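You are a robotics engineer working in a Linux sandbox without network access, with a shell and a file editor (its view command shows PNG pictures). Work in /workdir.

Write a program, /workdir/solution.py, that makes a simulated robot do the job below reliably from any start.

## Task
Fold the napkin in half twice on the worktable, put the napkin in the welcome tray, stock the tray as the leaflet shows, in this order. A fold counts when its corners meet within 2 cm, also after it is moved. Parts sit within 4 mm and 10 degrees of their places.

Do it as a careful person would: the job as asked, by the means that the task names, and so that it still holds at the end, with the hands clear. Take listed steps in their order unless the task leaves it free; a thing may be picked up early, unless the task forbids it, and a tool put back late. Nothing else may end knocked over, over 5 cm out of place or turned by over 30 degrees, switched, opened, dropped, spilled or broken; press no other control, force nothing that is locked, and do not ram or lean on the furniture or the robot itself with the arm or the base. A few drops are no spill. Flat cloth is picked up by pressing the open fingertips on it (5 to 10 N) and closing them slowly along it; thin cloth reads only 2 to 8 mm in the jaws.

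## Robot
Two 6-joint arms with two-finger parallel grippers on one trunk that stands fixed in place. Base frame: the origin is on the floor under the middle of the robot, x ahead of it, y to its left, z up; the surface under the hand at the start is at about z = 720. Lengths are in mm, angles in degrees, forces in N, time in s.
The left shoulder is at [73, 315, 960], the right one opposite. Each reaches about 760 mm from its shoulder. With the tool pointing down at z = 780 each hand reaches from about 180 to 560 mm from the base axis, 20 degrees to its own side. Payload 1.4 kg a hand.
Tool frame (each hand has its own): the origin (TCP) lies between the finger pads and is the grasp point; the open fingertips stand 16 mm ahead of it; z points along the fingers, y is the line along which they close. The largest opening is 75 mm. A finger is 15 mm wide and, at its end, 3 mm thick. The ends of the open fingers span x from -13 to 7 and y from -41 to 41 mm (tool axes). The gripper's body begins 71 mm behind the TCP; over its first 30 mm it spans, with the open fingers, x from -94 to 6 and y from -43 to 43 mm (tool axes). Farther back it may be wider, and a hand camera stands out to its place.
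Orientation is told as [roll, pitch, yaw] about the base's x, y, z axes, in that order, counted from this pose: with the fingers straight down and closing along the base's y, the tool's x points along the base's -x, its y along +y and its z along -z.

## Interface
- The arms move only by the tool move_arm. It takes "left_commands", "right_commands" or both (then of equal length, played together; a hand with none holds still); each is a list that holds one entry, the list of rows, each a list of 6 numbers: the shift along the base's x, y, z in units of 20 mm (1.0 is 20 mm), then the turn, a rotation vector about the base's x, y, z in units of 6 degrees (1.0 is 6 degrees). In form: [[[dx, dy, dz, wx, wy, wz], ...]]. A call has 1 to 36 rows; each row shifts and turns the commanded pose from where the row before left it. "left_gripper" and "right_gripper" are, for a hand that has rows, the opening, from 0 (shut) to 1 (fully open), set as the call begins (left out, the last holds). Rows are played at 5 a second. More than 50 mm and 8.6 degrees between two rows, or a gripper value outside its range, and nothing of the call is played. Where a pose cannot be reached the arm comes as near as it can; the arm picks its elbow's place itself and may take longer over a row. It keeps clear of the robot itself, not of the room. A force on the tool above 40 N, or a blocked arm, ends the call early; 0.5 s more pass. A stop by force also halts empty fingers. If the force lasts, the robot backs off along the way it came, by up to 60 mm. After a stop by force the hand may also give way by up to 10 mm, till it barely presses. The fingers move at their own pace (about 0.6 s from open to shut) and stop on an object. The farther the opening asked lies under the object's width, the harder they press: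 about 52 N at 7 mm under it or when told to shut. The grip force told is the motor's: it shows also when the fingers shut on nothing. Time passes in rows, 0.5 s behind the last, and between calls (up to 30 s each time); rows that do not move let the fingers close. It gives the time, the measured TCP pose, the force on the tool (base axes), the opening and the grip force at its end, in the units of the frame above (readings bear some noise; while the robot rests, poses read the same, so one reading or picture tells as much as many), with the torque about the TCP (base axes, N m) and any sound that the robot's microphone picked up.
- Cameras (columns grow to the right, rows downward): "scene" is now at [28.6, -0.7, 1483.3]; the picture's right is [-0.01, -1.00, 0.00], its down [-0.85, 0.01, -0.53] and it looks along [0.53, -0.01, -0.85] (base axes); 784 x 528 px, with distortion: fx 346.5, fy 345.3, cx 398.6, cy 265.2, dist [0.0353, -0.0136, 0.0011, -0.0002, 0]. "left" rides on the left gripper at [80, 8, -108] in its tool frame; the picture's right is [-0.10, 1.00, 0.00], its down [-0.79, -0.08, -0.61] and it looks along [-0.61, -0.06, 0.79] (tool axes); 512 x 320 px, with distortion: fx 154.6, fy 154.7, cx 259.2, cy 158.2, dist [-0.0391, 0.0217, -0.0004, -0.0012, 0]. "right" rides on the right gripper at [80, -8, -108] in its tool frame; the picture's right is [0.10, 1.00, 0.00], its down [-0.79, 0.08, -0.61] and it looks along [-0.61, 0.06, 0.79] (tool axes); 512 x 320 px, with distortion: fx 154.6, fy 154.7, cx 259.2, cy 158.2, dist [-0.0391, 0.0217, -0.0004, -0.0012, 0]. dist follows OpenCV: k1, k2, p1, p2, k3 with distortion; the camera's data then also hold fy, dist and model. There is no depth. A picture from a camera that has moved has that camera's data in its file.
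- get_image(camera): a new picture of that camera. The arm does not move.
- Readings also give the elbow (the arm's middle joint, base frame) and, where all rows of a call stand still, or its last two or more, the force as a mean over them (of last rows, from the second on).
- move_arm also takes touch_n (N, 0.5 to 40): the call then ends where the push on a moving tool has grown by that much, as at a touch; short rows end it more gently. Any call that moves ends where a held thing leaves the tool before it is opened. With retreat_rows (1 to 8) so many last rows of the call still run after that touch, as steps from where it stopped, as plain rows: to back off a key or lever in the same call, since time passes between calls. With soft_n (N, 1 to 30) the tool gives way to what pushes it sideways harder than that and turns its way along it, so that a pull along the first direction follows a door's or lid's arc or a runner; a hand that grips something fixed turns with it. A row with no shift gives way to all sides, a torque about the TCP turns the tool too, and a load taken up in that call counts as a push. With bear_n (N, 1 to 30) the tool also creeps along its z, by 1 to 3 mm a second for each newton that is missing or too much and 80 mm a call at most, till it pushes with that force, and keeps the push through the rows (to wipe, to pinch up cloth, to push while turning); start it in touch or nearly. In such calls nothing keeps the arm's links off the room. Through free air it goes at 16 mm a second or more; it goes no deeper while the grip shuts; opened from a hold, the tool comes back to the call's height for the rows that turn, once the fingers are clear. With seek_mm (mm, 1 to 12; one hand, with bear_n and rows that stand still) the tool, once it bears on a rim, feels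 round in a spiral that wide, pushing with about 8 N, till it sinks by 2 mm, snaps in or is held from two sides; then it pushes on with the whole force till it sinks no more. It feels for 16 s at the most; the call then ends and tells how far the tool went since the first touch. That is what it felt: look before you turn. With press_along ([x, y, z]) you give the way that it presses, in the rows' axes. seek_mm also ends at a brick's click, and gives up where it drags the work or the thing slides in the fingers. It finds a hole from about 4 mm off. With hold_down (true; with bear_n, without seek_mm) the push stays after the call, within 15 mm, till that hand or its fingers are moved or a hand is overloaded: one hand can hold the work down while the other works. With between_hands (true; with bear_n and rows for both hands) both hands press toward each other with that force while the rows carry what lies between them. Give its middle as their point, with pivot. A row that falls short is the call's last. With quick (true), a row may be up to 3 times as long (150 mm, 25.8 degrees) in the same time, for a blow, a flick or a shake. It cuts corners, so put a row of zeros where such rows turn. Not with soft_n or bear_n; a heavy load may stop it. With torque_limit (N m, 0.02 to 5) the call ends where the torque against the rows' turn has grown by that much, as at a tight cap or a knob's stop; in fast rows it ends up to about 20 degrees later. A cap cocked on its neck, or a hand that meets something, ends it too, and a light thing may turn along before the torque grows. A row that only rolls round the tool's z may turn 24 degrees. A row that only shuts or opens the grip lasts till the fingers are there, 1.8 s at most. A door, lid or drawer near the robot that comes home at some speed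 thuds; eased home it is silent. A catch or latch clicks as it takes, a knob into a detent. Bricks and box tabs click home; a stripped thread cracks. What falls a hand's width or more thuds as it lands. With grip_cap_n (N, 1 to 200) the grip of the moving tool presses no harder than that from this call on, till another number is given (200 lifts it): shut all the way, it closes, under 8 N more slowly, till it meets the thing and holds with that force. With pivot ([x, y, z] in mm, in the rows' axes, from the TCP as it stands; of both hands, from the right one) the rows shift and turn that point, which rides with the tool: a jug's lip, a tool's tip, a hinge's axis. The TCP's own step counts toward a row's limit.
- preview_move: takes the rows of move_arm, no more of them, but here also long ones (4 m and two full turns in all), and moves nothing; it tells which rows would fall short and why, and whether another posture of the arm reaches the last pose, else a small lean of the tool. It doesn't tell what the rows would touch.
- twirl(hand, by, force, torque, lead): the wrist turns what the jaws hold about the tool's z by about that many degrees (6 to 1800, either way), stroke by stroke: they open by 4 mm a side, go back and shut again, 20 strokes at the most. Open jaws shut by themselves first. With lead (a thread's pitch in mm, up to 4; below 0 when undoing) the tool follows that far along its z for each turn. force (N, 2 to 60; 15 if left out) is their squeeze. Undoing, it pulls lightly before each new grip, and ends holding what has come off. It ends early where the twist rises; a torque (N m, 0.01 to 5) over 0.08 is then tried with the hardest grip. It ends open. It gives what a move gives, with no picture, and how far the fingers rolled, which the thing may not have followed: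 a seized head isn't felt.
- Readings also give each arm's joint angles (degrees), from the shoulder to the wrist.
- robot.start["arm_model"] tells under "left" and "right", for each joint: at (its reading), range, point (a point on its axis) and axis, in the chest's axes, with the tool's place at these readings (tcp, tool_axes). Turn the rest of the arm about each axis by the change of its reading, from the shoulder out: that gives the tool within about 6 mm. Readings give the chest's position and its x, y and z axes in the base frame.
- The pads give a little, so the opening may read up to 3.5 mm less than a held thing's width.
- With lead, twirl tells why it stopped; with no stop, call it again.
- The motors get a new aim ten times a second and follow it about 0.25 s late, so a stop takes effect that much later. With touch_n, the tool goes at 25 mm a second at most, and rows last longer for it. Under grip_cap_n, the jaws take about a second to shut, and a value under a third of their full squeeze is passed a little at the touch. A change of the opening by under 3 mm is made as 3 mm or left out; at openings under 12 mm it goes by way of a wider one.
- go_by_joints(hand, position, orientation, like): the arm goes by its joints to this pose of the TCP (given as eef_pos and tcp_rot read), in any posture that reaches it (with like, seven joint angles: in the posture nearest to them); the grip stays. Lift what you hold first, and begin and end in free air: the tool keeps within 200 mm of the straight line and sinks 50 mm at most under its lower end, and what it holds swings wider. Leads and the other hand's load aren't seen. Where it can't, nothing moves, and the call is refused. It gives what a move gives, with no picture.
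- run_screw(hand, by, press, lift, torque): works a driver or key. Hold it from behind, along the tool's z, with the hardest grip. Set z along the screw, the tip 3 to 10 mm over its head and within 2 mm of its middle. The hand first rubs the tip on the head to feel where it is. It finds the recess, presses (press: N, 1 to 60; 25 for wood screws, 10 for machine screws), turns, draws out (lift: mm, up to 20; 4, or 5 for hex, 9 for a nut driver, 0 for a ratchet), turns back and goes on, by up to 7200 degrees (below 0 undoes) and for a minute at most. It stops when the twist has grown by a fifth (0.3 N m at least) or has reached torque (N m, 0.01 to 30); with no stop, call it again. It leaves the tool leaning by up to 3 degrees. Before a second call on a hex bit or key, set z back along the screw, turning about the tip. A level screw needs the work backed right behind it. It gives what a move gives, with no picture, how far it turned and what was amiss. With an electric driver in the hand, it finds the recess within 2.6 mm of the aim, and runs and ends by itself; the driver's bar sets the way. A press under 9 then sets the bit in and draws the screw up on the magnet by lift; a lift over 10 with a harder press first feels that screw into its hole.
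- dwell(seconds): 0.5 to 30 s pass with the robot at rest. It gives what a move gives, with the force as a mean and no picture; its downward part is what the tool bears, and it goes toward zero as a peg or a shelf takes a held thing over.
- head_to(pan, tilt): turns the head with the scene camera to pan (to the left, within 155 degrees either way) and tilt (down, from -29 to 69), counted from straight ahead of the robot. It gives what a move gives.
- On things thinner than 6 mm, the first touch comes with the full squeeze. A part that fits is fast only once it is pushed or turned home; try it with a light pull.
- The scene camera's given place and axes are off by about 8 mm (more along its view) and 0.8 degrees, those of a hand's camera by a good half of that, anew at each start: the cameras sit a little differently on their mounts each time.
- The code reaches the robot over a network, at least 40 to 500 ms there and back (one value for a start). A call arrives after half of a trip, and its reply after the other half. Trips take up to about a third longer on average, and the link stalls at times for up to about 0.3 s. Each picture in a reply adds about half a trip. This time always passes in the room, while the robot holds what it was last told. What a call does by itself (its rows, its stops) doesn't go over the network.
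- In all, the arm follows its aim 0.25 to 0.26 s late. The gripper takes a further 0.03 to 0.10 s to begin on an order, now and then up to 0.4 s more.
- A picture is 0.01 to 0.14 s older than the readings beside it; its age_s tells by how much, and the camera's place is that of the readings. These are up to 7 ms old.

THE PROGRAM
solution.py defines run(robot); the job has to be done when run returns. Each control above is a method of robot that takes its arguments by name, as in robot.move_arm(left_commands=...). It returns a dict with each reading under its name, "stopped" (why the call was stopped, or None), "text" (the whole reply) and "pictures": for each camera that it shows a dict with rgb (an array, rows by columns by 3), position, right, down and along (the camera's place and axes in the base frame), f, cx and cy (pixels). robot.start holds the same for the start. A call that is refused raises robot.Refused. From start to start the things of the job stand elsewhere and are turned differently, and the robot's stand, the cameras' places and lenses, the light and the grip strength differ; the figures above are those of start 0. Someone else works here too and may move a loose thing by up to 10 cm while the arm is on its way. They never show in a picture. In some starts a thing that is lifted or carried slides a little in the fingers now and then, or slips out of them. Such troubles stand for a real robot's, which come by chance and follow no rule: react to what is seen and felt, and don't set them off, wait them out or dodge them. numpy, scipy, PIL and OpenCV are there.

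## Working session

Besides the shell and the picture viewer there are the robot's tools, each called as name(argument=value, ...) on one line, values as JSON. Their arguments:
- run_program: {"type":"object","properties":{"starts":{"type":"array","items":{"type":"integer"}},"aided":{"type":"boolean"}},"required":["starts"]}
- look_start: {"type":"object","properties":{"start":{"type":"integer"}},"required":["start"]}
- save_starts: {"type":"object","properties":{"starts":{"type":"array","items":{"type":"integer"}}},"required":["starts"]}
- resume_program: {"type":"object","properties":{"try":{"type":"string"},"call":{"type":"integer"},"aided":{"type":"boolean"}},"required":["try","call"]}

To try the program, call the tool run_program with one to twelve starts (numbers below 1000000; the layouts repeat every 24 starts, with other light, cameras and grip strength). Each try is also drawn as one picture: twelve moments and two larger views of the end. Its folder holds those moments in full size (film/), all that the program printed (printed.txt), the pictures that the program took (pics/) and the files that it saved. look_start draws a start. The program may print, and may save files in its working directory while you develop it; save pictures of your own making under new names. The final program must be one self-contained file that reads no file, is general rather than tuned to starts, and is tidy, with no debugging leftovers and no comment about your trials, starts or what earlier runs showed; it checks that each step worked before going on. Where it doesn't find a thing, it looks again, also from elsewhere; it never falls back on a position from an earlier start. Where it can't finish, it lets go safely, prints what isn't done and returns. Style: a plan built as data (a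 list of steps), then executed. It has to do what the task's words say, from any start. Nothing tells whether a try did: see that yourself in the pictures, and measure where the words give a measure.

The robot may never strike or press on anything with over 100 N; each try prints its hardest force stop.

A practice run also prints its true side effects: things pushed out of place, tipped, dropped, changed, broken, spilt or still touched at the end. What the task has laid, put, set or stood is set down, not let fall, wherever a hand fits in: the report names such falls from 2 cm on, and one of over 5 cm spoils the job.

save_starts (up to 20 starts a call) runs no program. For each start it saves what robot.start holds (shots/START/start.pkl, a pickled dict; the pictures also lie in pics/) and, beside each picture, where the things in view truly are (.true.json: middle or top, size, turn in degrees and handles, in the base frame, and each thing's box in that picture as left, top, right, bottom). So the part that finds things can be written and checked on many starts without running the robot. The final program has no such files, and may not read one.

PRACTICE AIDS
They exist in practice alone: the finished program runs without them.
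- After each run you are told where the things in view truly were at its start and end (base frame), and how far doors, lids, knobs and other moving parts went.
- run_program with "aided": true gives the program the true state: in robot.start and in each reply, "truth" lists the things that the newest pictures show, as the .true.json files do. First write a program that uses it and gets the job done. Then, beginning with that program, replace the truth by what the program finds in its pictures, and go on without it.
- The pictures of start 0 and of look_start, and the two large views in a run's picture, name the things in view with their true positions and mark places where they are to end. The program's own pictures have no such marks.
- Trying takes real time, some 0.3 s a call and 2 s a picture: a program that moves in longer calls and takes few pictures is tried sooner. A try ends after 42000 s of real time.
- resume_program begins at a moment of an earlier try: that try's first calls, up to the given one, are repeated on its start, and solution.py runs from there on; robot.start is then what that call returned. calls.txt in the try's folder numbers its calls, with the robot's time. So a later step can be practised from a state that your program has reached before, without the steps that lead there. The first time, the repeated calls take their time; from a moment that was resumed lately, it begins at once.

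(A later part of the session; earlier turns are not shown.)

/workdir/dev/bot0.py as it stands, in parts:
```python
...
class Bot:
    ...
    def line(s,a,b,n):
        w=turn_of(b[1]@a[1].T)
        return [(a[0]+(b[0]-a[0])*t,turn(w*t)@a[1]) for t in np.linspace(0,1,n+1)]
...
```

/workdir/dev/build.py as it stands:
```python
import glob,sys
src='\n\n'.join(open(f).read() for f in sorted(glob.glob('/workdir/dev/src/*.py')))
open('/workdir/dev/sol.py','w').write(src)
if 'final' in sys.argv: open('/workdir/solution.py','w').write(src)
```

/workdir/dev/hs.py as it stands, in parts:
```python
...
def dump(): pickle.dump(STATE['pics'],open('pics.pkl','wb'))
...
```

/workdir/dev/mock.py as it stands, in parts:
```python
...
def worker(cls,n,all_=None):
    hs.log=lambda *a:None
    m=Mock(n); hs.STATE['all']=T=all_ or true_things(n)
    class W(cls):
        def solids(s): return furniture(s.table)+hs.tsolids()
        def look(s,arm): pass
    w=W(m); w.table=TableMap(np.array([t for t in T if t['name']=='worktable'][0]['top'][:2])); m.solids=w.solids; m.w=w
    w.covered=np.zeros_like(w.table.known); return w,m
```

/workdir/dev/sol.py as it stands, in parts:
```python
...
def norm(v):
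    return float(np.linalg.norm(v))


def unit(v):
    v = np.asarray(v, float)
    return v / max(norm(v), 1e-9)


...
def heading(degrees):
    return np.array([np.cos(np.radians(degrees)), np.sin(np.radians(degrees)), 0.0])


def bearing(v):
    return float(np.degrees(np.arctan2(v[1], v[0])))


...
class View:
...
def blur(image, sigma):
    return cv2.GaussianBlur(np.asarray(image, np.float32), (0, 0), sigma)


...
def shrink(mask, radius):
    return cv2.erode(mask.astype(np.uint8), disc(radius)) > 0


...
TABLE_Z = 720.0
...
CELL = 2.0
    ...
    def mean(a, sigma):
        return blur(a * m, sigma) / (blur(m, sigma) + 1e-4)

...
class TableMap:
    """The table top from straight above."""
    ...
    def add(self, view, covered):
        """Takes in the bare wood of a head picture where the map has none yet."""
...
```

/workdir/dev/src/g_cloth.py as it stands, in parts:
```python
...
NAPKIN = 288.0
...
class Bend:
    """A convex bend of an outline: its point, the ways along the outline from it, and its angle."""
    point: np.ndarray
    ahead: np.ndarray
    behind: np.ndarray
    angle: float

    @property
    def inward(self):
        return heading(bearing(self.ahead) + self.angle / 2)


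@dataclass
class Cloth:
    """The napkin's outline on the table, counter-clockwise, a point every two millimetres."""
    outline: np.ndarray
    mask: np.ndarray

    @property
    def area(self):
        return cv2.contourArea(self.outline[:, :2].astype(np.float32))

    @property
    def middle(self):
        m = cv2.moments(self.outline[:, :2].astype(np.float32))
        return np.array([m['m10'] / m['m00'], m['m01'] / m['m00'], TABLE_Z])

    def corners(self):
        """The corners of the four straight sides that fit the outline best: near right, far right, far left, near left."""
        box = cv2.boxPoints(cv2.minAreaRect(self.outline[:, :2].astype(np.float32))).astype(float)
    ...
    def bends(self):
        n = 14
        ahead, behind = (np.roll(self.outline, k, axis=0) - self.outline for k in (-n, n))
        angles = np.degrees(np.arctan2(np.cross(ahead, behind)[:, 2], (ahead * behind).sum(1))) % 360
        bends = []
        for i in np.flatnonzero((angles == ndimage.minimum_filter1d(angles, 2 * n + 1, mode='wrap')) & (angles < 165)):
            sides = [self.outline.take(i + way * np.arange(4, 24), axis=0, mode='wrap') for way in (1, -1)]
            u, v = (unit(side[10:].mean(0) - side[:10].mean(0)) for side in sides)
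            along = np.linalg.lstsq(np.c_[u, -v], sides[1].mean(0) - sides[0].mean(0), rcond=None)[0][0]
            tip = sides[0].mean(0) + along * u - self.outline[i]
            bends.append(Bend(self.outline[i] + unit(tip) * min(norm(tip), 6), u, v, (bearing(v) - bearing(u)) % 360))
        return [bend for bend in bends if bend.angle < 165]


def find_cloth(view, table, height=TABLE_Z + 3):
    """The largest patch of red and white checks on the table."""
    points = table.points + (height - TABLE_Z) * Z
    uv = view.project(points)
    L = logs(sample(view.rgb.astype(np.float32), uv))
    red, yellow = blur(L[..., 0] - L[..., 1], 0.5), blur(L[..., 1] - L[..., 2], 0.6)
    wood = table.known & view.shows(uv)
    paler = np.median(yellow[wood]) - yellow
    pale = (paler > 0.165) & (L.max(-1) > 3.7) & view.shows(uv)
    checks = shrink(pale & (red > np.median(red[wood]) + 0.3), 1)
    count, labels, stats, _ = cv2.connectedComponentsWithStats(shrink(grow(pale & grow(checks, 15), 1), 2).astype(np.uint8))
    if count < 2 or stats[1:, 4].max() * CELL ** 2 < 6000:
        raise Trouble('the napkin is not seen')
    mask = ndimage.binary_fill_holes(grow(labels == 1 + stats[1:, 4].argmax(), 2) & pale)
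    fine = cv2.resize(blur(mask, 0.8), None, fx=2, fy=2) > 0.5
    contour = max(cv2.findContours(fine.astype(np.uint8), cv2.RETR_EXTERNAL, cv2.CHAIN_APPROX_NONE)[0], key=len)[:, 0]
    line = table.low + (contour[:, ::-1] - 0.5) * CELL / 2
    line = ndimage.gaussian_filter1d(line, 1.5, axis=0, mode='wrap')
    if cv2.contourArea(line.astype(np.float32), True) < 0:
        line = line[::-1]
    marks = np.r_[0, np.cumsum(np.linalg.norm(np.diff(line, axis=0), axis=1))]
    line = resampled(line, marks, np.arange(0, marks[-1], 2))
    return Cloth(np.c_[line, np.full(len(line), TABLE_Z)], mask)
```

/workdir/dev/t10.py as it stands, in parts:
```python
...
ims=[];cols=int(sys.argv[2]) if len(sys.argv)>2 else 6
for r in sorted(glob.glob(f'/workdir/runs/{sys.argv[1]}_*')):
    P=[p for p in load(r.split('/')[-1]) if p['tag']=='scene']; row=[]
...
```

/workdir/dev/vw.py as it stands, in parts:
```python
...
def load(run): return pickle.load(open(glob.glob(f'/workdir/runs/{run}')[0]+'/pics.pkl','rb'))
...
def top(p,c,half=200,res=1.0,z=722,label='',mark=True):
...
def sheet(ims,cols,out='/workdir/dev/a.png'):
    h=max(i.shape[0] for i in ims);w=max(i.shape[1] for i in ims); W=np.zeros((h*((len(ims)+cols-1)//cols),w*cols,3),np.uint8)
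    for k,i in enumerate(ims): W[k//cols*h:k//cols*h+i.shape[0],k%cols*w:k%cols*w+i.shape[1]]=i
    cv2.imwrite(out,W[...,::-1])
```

```bash
cd /workdir/dev; python - <<'E'
p='src/g_cloth.py'; s=open(p).read()
s=s.replace('''    angle: float

    @property
    def inward(self):
        return heading(bearing(self.ahead) + self.angle / 2)
''','''    angle: float
    index: int

    @property
    def inward(self):
        return heading(bearing(self.ahead) + self.angle / 2)

    @property
    def hold(self):
        """Where to pinch it, and the hand's yaw."""
        inset = np.clip(19 / np.tan(np.radians(self.angle / 2)), 15, 38)
        return self.point + inset * self.inward, bearing(self.inward)
''')
s=s.replace('''    """The napkin's outline on the table, counter-clockwise, a point every two millimetres."""
    outline: np.ndarray
    mask: np.ndarray
''','''    """The napkin's outline on the table, counter-clockwise, a point every two millimetres.

    `weave` holds, for each point, four times the direction of the checks beside it as a complex number.
    """
    outline: np.ndarray
    weave: np.ndarray
    mask: np.ndarray
''')
s=s.replace("(bearing(v) - bearing(u)) % 360))\n        return [bend for bend in bends if bend.angle < 165]","""(bearing(v) - bearing(u)) % 360, i))
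        return [bend for bend in bends if bend.angle < 165]

    def hems(self):
        \"\"\"Stretches of the outline between two bends as (merit, start, end). Long, straight ones along the checks are best.\"\"\"
        found = []
        for a, b in itertools.permutations(self.bends(), 2):
            chord = b.point - a.point
            part = np.arange(a.index, a.index + (b.index - a.index) % len(self.outline)) % len(self.outline)
            if 110 < norm(chord) < 1.25 * NAPKIN and 2 * len(part) < 1.5 * norm(chord):
                off = np.abs((self.outline[part] - a.point) @ np.cross(Z, unit(chord)))
                along = (self.weave[part] * np.exp(-4j * np.radians(bearing(chord)))).real
                merit = norm(chord) * (0.3 + 0.7 * along.mean()) - 2.5 * off.mean() - 3 * max(norm(chord) - NAPKIN - 14, 0)
                found.append((merit - sum(0.4 * max(bend.angle - 100, 0) for bend in (a, b)), a, b))
        return sorted(found, key=lambda hem: -hem[0])""")
s=s.replace("    return Cloth(np.c_[line, np.full(len(line), TABLE_Z)], mask)","""    gx, gy = np.gradient(blur(red, 0.8))
    slope = (gx + 1j * gy) * shrink(mask, 2)
    votes = slope ** 4 / (np.abs(slope) ** 2 + 1e-6)
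    cells = tuple(np.clip((line - table.low) / CELL, 0, np.array(mask.shape) - 1).astype(int).T)
    weave = (blur(votes.real, 8) + 1j * blur(votes.imag, 8))[cells]
    weave /= np.abs(weave) + 0.1 * blur(np.abs(votes), 8)[cells] + 1e-9
    return Cloth(np.c_[line, np.full(len(line), TABLE_Z)], weave, mask)""")
open(p,'w').write(s)
E
python build.py; cat > t18.py <<'E'
from vw import *
ims=[];C=[]
for r in sorted(glob.glob(f'/workdir/runs/{sys.argv[1]}_*')):
    P=[p for p in load(r.split('/')[-1]) if p['tag']=='scene' and 'cloth' in p]
    mid=np.array([t for t in P[0]['truth'] if t['name']=='worktable'][0]['top'][:2]); M=TableMap(mid); M.add(P[0]['view'],M.known.copy())
    last=0
    for p in P:
        c=find_cloth(p['view'],M); C.append((int(r.split('start')[-1]),p['n'],c))
        if c.area>.86*288**2 or abs(c.area-last)<2500: continue
        last=c.area; H=185;res=1.55; m=c.middle; im=top(p,m,H,res,label=r.split('start')[-1]+' '+str(p['n']))
        px=lambda k:(int((m[1]+H-k[1])/res),int((m[0]+H-k[0])/res))
        for (s,a,b),col in zip(c.hems()[:2],((0,200,0),(255,0,255))):
            cv2.line(im,px(a.hold[0]),px(b.hold[0]),col,2); cv2.putText(im,f'{s:.0f}',px((a.point+b.point)/2),0,.5,(0,0,0),2)
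        ims.append(im)
sheet(ims[:35],7); pickle.dump(C,open('cloths.pkl','wb'))
E
python t18.py 016
```

```text
(no output)
```

View /workdir/dev/a.png

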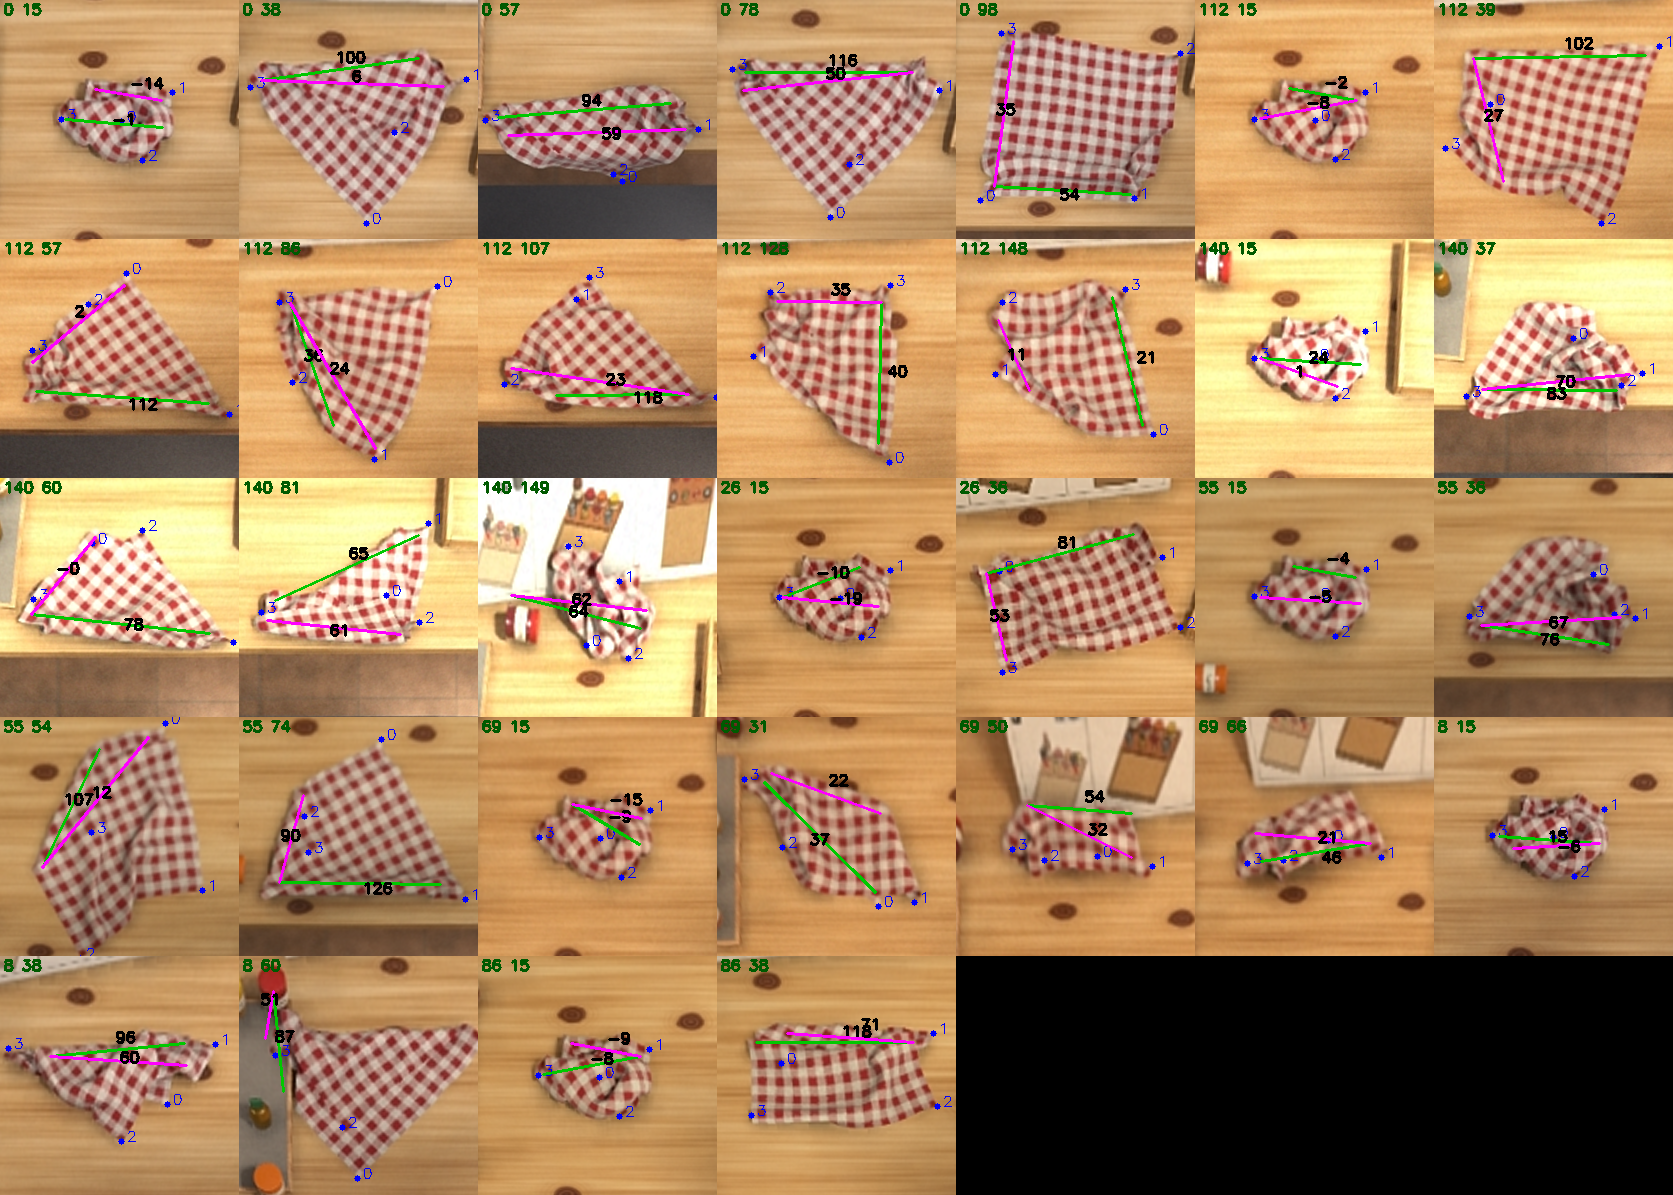

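```bash
cd /workdir; ls dev dev/src; wc -l dev/src/*.py
```

```text
dev:
__pycache__
a.png
b.png
base.py
bot0.py
build.py
cl.py
cloths.pkl
edge.py
fric.py
fric2.py
hs.py
kin0.py
m0.png
m1.png
m2.png
m3.png
mock.py
mont.py
o.txt
p_fold.py
reach.py
rect.py
reg.py
reg19.pkl
reg2.pkl
reg44.pkl
reg8.pkl
sol.py
src
t1.py
t10.py
t11.py
t12.py
t13.py
t14.py
t15.py
t16.py
t17.py
t18.py
t2.py
t3.py
t4.py
t5.py
t6.py
t7.py
t8.py
t9.py
tips.py
truth.txt
vw.py

dev/src:
a_geometry.py
b_table.py
c_arms.py
d_room.py
g_cloth.py
k_hands.py
m_napkin.py
  211 dev/src/a_geometry.py
  159 dev/src/b_table.py
  332 dev/src/c_arms.py
   35 dev/src/d_room.py
  121 dev/src/g_cloth.py
   96 dev/src/k_hands.py
  251 dev/src/m_napkin.py
 1205 total
```

```bash
cd /workdir/dev; cat src/a_geometry.py src/b_table.py
```

```text
"""Folds the napkin twice, lays it in the welcome tray and stocks the tray as the leaflet shows.

Lengths are in mm. A pose is a pair (position, rotation matrix). The head camera, levelled on the
table's edges, gives a map of the table top. Hand pictures are matched to that map, which tells
where the soft arms truly are; all work is done in the frame of that map.
"""
import copy
import itertools
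from dataclasses import dataclass, field

import cv2
import numpy as np
from scipy import ndimage
from scipy.optimize import least_squares, minimize
from scipy.spatial.transform import Rotation

# ---------------------------------------------------------------- geometry

X, Y, Z = np.eye(3)
DOWN = np.diag([-1.0, 1.0, -1.0])
JOINTS = [0, 1, 3, 4, 5, 6]


class Trouble(Exception):
    """A step did not work out."""


def first(candidates, complaint):
    """The first candidate that is not None."""
    for candidate in candidates:
        if candidate is not None:
            return candidate
    raise Trouble(complaint)


def norm(v):
    return float(np.linalg.norm(v))


def unit(v):
    v = np.asarray(v, float)
    return v / max(norm(v), 1e-9)


def flat(v):
    return np.array([v[0], v[1], 0.0])


def at_height(p, z):
    return np.array([p[0], p[1], z], float)


def heading(degrees):
    return np.array([np.cos(np.radians(degrees)), np.sin(np.radians(degrees)), 0.0])


def bearing(v):
    return float(np.degrees(np.arctan2(v[1], v[0])))


def wrap(degrees, period=360.0):
    return (degrees + period / 2) % period - period / 2


def turn(vector):
    return cv2.Rodrigues(np.asarray(vector, float))[0]


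def turn_of(R):
    return Rotation.from_matrix(R).as_rotvec()


def angle_between(R, S):
    return float(np.degrees(np.arccos(np.clip((np.trace(R.T @ S) - 1) / 2, -1, 1))))


def tool(yaw, lean=0.0, roll=0.0):
    """Fingers down, the camera behind them as seen along `yaw`, the tips leaning ahead by `lean`."""
    return Rotation.from_euler('xyz', [roll, -lean, yaw], degrees=True).as_matrix() @ DOWN


def blend(a, b, t):
    return a[0] + t * (b[0] - a[0]), turn(t * turn_of(b[1] @ a[1].T)) @ a[1]


def shifted(pose, by):
    return pose[0] + by, pose[1]


class Chain:
    """An arm's kinematics."""

    def __init__(self, model, chest):
        P = np.array(model['point'], float)[JOINTS] + chest
        A = np.array([unit(a) for a in np.array(model['axis'], float)[JOINTS]])
        p = np.array(model['tcp'], float) + chest
        R = Rotation.from_matrix(np.array(model['tool_axes']).T).as_matrix()
        for i, a in enumerate(np.radians(model['at'])[JOINTS]):
            back = turn(-a * A[i])
            P[i + 1:] = P[i] + (P[i + 1:] - P[i]) @ back.T
            A[i + 1:] = A[i + 1:] @ back.T
            p, R = P[i] + back @ (p - P[i]), back @ R
        self.P, self.A, self.p, self.R = P, A, p, R
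        self.low, self.high = np.radians(np.array(model['range'])[JOINTS]).T
        self.base = flat(P[0])

    def frames(self, q):
        """The tool's pose, and a point and the axis of each joint."""
        R, t = np.eye(3), np.zeros(3)
        P, A = np.zeros((6, 3)), np.zeros((6, 3))
        for i in range(6):
            P[i], A[i] = R @ self.P[i] + t, R @ self.A[i]
            R = R @ turn(q[i] * self.A[i])
            t = P[i] - R @ self.P[i]
        return R @ self.p + t, R @ self.R, P, A

    def pose(self, q):
        return self.frames(q)[:2]

    def solve(self, pose, q=None, margin=2.0):
        """Joint angles for a pose, `margin` degrees inside their ranges (the elbow thrice that); None if there are none."""
        p, R = pose
        low, high = self.low + np.radians(margin), self.high - np.radians(margin)
        low[2] += np.radians(max(2 * margin, 0))
        if q is None:
            q = np.array([np.radians(bearing(p - self.base)) * self.A[0][2], 0.9, 1.1, 0.9, 1.57, 0.0])
            q[5] = np.clip(turn_of(self.pose(q)[1].T @ R)[2] * (self.A[5] @ self.R[:, 2]), -2, 2)
        q = np.clip(q, low, high)
        for _ in range(30):
            at, Rat, P, A = self.frames(q)
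            e = np.concatenate([p - at, 200 * cv2.Rodrigues(R @ Rat.T)[0].ravel()])
            if np.abs(e).max() < 0.05:
                return q
            arm = at - P
            J = np.vstack([(A[:, [1, 2, 0]] * arm[:, [2, 0, 1]] - A[:, [2, 0, 1]] * arm[:, [1, 2, 0]]).T, 200 * A.T])
            dq = np.linalg.solve(J.T @ J + 10 * np.eye(6), J.T @ e)
            new = np.clip(q + dq * min(1, 0.5 / np.abs(dq).max()), low, high)
            if np.abs(new - q).max() < 2e-3 and np.abs(e).max() > 3:
                break
            q = new
        return None


class View:
    """A picture with its camera."""

    def __init__(self, picture):
        self.rgb = picture['rgb']
        self.p = np.array(picture['position'], float)
        axes = np.array([picture['right'], picture['down'], picture['along']], float)
        self.R = Rotation.from_matrix(axes.T).as_matrix()
        self.K = np.array([[picture['f'], 0, picture['cx']], [0, picture['fy'], picture['cy']], [0, 0, 1.0]])
        self.dist = np.array(picture['dist'], float)

    def placed(self, p, R):
        view = copy.copy(self)
        view.p, view.R = p, R
        return view

    def moved(self, shift, spin=np.zeros(3)):
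        return self.placed(self.p + shift, turn(spin) @ self.R)

    def project(self, points):
        c = (np.asarray(points, float) - self.p) @ self.R
        z = np.maximum(c[..., 2], 1e-3)
        x, y = np.clip(c[..., 0] / z, -3, 3), np.clip(c[..., 1] / z, -3, 3)
        k1, k2, p1, p2 = self.dist[:4]
        r2 = np.minimum(x * x + y * y, 4.0)
        g = 1 + k1 * r2 + k2 * r2 * r2
        u = x * g + 2 * p1 * x * y + p2 * (r2 + 2 * x * x)
        v = y * g + p1 * (r2 + 2 * y * y) + 2 * p2 * x * y
        return np.stack([u * self.K[0, 0] + self.K[0, 2], v * self.K[1, 1] + self.K[1, 2]], -1)

    def rays(self, uv):
        uv = np.asarray(uv, float)
        n = cv2.undistortPointsIter(uv.reshape(-1, 1, 2), self.K, self.dist, None, None, (3, 20, 1e-6)).reshape(-1, 2)
        return (np.c_[n, np.ones(len(n))] @ self.R.T).reshape(uv.shape[:-1] + (3,))

    def on_plane(self, uv, z):
        d = self.rays(uv)
        return self.p + d * ((z - self.p[2]) / d[..., 2:])

    def shows(self, uv, pad=2):
        h, w = self.rgb.shape[:2]
        return (uv[..., 0] > pad) & (uv[..., 0] < w - 1 - pad) & (uv[..., 1] > pad) & (uv[..., 1] < h - 1 - pad)


def sample(image, uv):
    grid = uv.astype(np.float32) if uv.ndim == 3 else uv.astype(np.float32).reshape(1, -1, 2)
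    out = cv2.remap(image, grid[..., 0], grid[..., 1], cv2.INTER_LINEAR, borderMode=cv2.BORDER_REPLICATE)
    return out.reshape(uv.shape[:-1] + image.shape[2:])


def blur(image, sigma):
    return cv2.GaussianBlur(np.asarray(image, np.float32), (0, 0), sigma)


def logs(rgb):
    return np.log(rgb.astype(np.float32) + 8)


def disc(radius):
    return cv2.getStructuringElement(cv2.MORPH_ELLIPSE, (2 * radius + 1, 2 * radius + 1))


def grow(mask, radius):
    return cv2.dilate(mask.astype(np.uint8), disc(radius)) > 0


def shrink(mask, radius):
    return cv2.erode(mask.astype(np.uint8), disc(radius)) > 0
# ---------------------------------------------------------------- the table as a map

TABLE_Z = 720.0
TABLE_SIZE = np.array([800.0, 1230.0])
TABLE_THICK = 25.0
CELL = 2.0


def find_edge(view, middle, out, half, search):
    """Pixels on the straight edge near `middle` at which wood ends towards `out`."""
    along = np.cross(out, Z)
    s, t = np.arange(-search, search + 1.0), np.linspace(-half, half, 90)
    columns = np.arange(len(t))
    uv = view.project(middle + s[:, None, None] * out + t[None, :, None] * along)
    light = blur(logs(view.rgb)[..., :2].mean(-1), 0.6)
    drop = -np.gradient(blur(sample(light, uv), 0.8), axis=0) * view.shows(uv)
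    yellow = blur(sample(view.rgb[..., 1].astype(np.float32) - view.rgb[..., 2], uv), 2)
    merit = np.clip(drop, 0, 0.06) * np.clip(np.roll(yellow, 12, axis=0) / 45, 0, 1) ** 2
    lines = np.concatenate([np.clip(np.arange(len(s))[:, None] + np.round(slope * t).astype(int), 0, len(s) - 1)
                            for slope in np.linspace(-0.06, 0.06, 49)])
    rows = np.clip(lines[merit[lines, columns].sum(1).argmax()] + np.arange(-4, 5)[:, None], 0, len(s) - 1)
    w = np.maximum(drop[rows, columns], 0) ** 3
    good = w.max(0) > 0.012 ** 3
    if good.sum() < 5:
        raise Trouble('an edge of the table is not seen')
    at = (w * s[rows]).sum(0)[good] / w.sum(0)[good]
    return view.project(middle + at[:, None] * out + t[good, None] * along)


def level_on_table(view):
    """The head's view, corrected so that the table has its true shape, and the table's middle."""
    deep, wide = TABLE_SIZE
    under = TABLE_Z - TABLE_THICK
    near = find_edge(view, np.array([280, 0, under]), -X, 480, 120)
    x = np.median(view.on_plane(near, under)[:, 0])
    right = find_edge(view, np.array([x + deep / 2, -wide / 2 - 20, TABLE_Z]), -Y, deep / 2 - 20, 220)
    y = np.median(view.on_plane(right, TABLE_Z)[:, 1])
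    left = find_edge(view, np.array([x + deep / 2, y + wide, TABLE_Z]), Y, deep / 2 - 20, 50)
    far = find_edge(view, np.array([x + deep, y + 220, TABLE_Z]), X, 180, 50)
    edges = [(near, under, 0, -deep / 2, 1.0), (right, TABLE_Z, 1, -wide / 2, 1.0),
             (left, TABLE_Z, 1, wide / 2, 1.0), (far, TABLE_Z, 0, deep / 2, 3.0)]

    def gaps(a):
        v = view.moved(a[:3], np.radians(a[3:6]))
        spin = turn(np.radians(a[8]) * Z)
        return [(((v.on_plane(uv, z) - flat(a[6:8])) @ spin)[:, k] - at) / spread for uv, z, k, at, spread in edges]

    a = np.r_[np.zeros(6), x + deep / 2, y + wide / 2, 0]
    for loss in ('soft_l1', 'cauchy'):
        a = least_squares(lambda a: np.concatenate(gaps(a) + [a[:3] / 8, a[3:6] / 0.7, a[8:] / 0.3]),
                          a, loss=loss, f_scale=1.5).x
    if min((np.abs(g) < 1.5).sum() for g in gaps(a)[:3]) < 45 or abs(a[2]) > 45 or norm(a[3:6]) > 3.5:
        raise Trouble("the table's edges do not fit together")
    return view.moved(a[:3], np.radians(a[3:6])), a[6:8]


def bare_wood(rgb, seen):
    """Where a picture from above shows wood, knots included."""
    L = logs(rgb)
    red, yellow, light = blur(L[..., 0] - L[..., 1], 0.8), blur(L[..., 1] - L[..., 2], 0.8), L[..., 1]
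    warm = seen & (yellow > 0.2) & (red > -0.05) & (light > 4.0)
    if warm.sum() < 50:
        return warm
    red0, yellow0 = np.median(red[warm]), np.median(yellow[warm])
    wood = seen & (np.abs(red - red0) < 0.16) & (np.abs(yellow - yellow0) < 0.2) & (light > 3.8)
    _, labels, stats, _ = cv2.connectedComponentsWithStats((~wood).astype(np.uint8))
    for i in np.flatnonzero(stats[:, 4] < 330):
        left, top, w, h = stats[i, :4]
        box = np.s_[top:top + h, left:left + w]
        spot = labels[box] == i
        r = red[box][spot]
        if i and r.mean() > red0 and r.max() < red0 + 0.6 and yellow[box][spot].min() > 0.1 and seen[box][spot].all():
            wood[box] |= spot
    return shrink(wood, 2)


def grain(light, mask, fine, coarse):
    """The wood's pattern, free of shadows and exposure."""
    m = mask.astype(np.float32)

    def mean(a, sigma):
        return blur(a * m, sigma) / (blur(m, sigma) + 1e-4)

    band = (mean(light, fine) - mean(light, coarse)) * m
    return band / np.sqrt(mean(band * band, 3 * coarse) + 0.012 ** 2)


def brightness(rgb):
    return logs(rgb)[..., 1:].mean(-1)


class TableMap:
    """The table top from straight above."""

    def __init__(self, middle):
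        self.low, self.high = middle - TABLE_SIZE / 2, middle + TABLE_SIZE / 2
        x, y = np.meshgrid(*[np.arange(a, b - 1e-6, CELL) for a, b in zip(self.low, self.high)], indexing='ij')
        self.points = np.stack([x, y, np.full(x.shape, TABLE_Z)], -1)
        self.light = np.zeros(x.shape, np.float32)
        self.known = np.zeros(x.shape, bool)

    def add(self, view, covered):
        """Takes in the bare wood of a head picture where the map has none yet."""
        uv = view.project(self.points)
        rgb = sample(view.rgb.astype(np.float32), uv)
        bare = bare_wood(rgb, view.shows(uv)) & ~covered
        bare[:3] = bare[-3:] = bare[:, :3] = bare[:, -3:] = False
        light, both = brightness(rgb), bare & self.known
        light += blur((self.light - light) * both, 12) / (blur(both, 12) + 1e-4)
        self.light = np.where(self.known, self.light, light)
        self.known |= bare

    def locate(self, view, covered, search):
        """A hand's view moved to where it fits the map, how well it fits and the spread of its pose."""
        reach = min(2.3 * (view.p[2] - TABLE_Z), 420)
        (i, j), n = ((view.p[:2] - self.low) / CELL).astype(int), int(reach / CELL)
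        box = np.s_[max(i - n, 0):max(i + n, 0), max(j - n, 0):max(j + n, 0)]
        P, light = self.points[box], self.light[box]
        if min(light.shape) < 20:
            return view, 0.0, None
        usable = self.known[box] & ~covered[box] & (np.linalg.norm(P[..., :2] - view.p[:2], axis=-1) < reach)
        rgb = view.rgb.astype(np.float32)
        coloured = shrink(np.ptp(cv2.blur(rgb, (3, 3)), axis=-1) > 22, 2).astype(np.float32)

        def from_above(v, image, k=1):
            uv = v.project(P[::k, ::k])
            return sample(image, uv), v.shows(uv) & ((P[::k, ::k] - v.p) @ v.R[:, 2] > 20) & (sample(coloured, uv) > 0.9)

        if search:
            pad, soft, tries = 8, blur(brightness(rgb), 0.8), []
            target = np.pad(grain(cv2.blur(light, (2, 2))[::2, ::2], usable[::2, ::2], 0.8, 4), pad)
            back = -134 * view.R[:, 2]
            for spin in np.radians(list(itertools.product(np.arange(-6, 7, 2), repeat=3))):
                v = view.moved(turn(spin) @ back - back, spin)
                pattern = np.clip(grain(*from_above(v, soft, 2), 0.8, 4), -2, 2)
                _, top, _, at = cv2.minMaxLoc(cv2.matchTemplate(target, pattern, cv2.TM_CCORR))
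                tries.append((top, v.moved((flat(at[::-1]) - flat([pad, pad])) * 2 * CELL)))
            view = max(tries, key=lambda t: t[0])[1]
        for fine, coarse, rounds in ((2.5, 10, 5), (1.2, 5, 8)):
            image, seen = from_above(view, rgb)
            wood = bare_wood(image, seen) & usable
            use = shrink(wood, 1)
            if use.sum() < 400:
                return view, 0.0, None
            a = grain(light, wood, fine, coarse)
            for _ in range(rounds):
                b = grain(brightness(from_above(view, rgb)[0]), wood, fine, coarse)
                gx, gy = (g[use] for g in np.gradient((a + b) / 2, CELL))
                d = (P - view.p)[use]
                n = np.c_[gx, gy, -(gx * d[:, 0] + gy * d[:, 1]) / d[:, 2]]
                J, e = np.c_[n, np.cross(d, n)], (b - a)[use]
                w = 1 / (1 + (blur((b - a) ** 2, 4)[use] / 0.4) ** 2) / (1 + e * e)
                H = (J * w[:, None]).T @ J + np.diag([0.3, 0.3, 0.3, 3e3, 3e3, 3e3])
                step = np.linalg.solve(H, J.T @ (w * e))
                view = view.moved(step[:3], step[3:])
                if norm(step[:3]) < 0.1:
                    break
        fit = (a * b)[use].mean() / np.sqrt((a * a)[use].mean() * (b * b)[use].mean())
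        return view, float(fit), 20 * np.linalg.inv(H)
```

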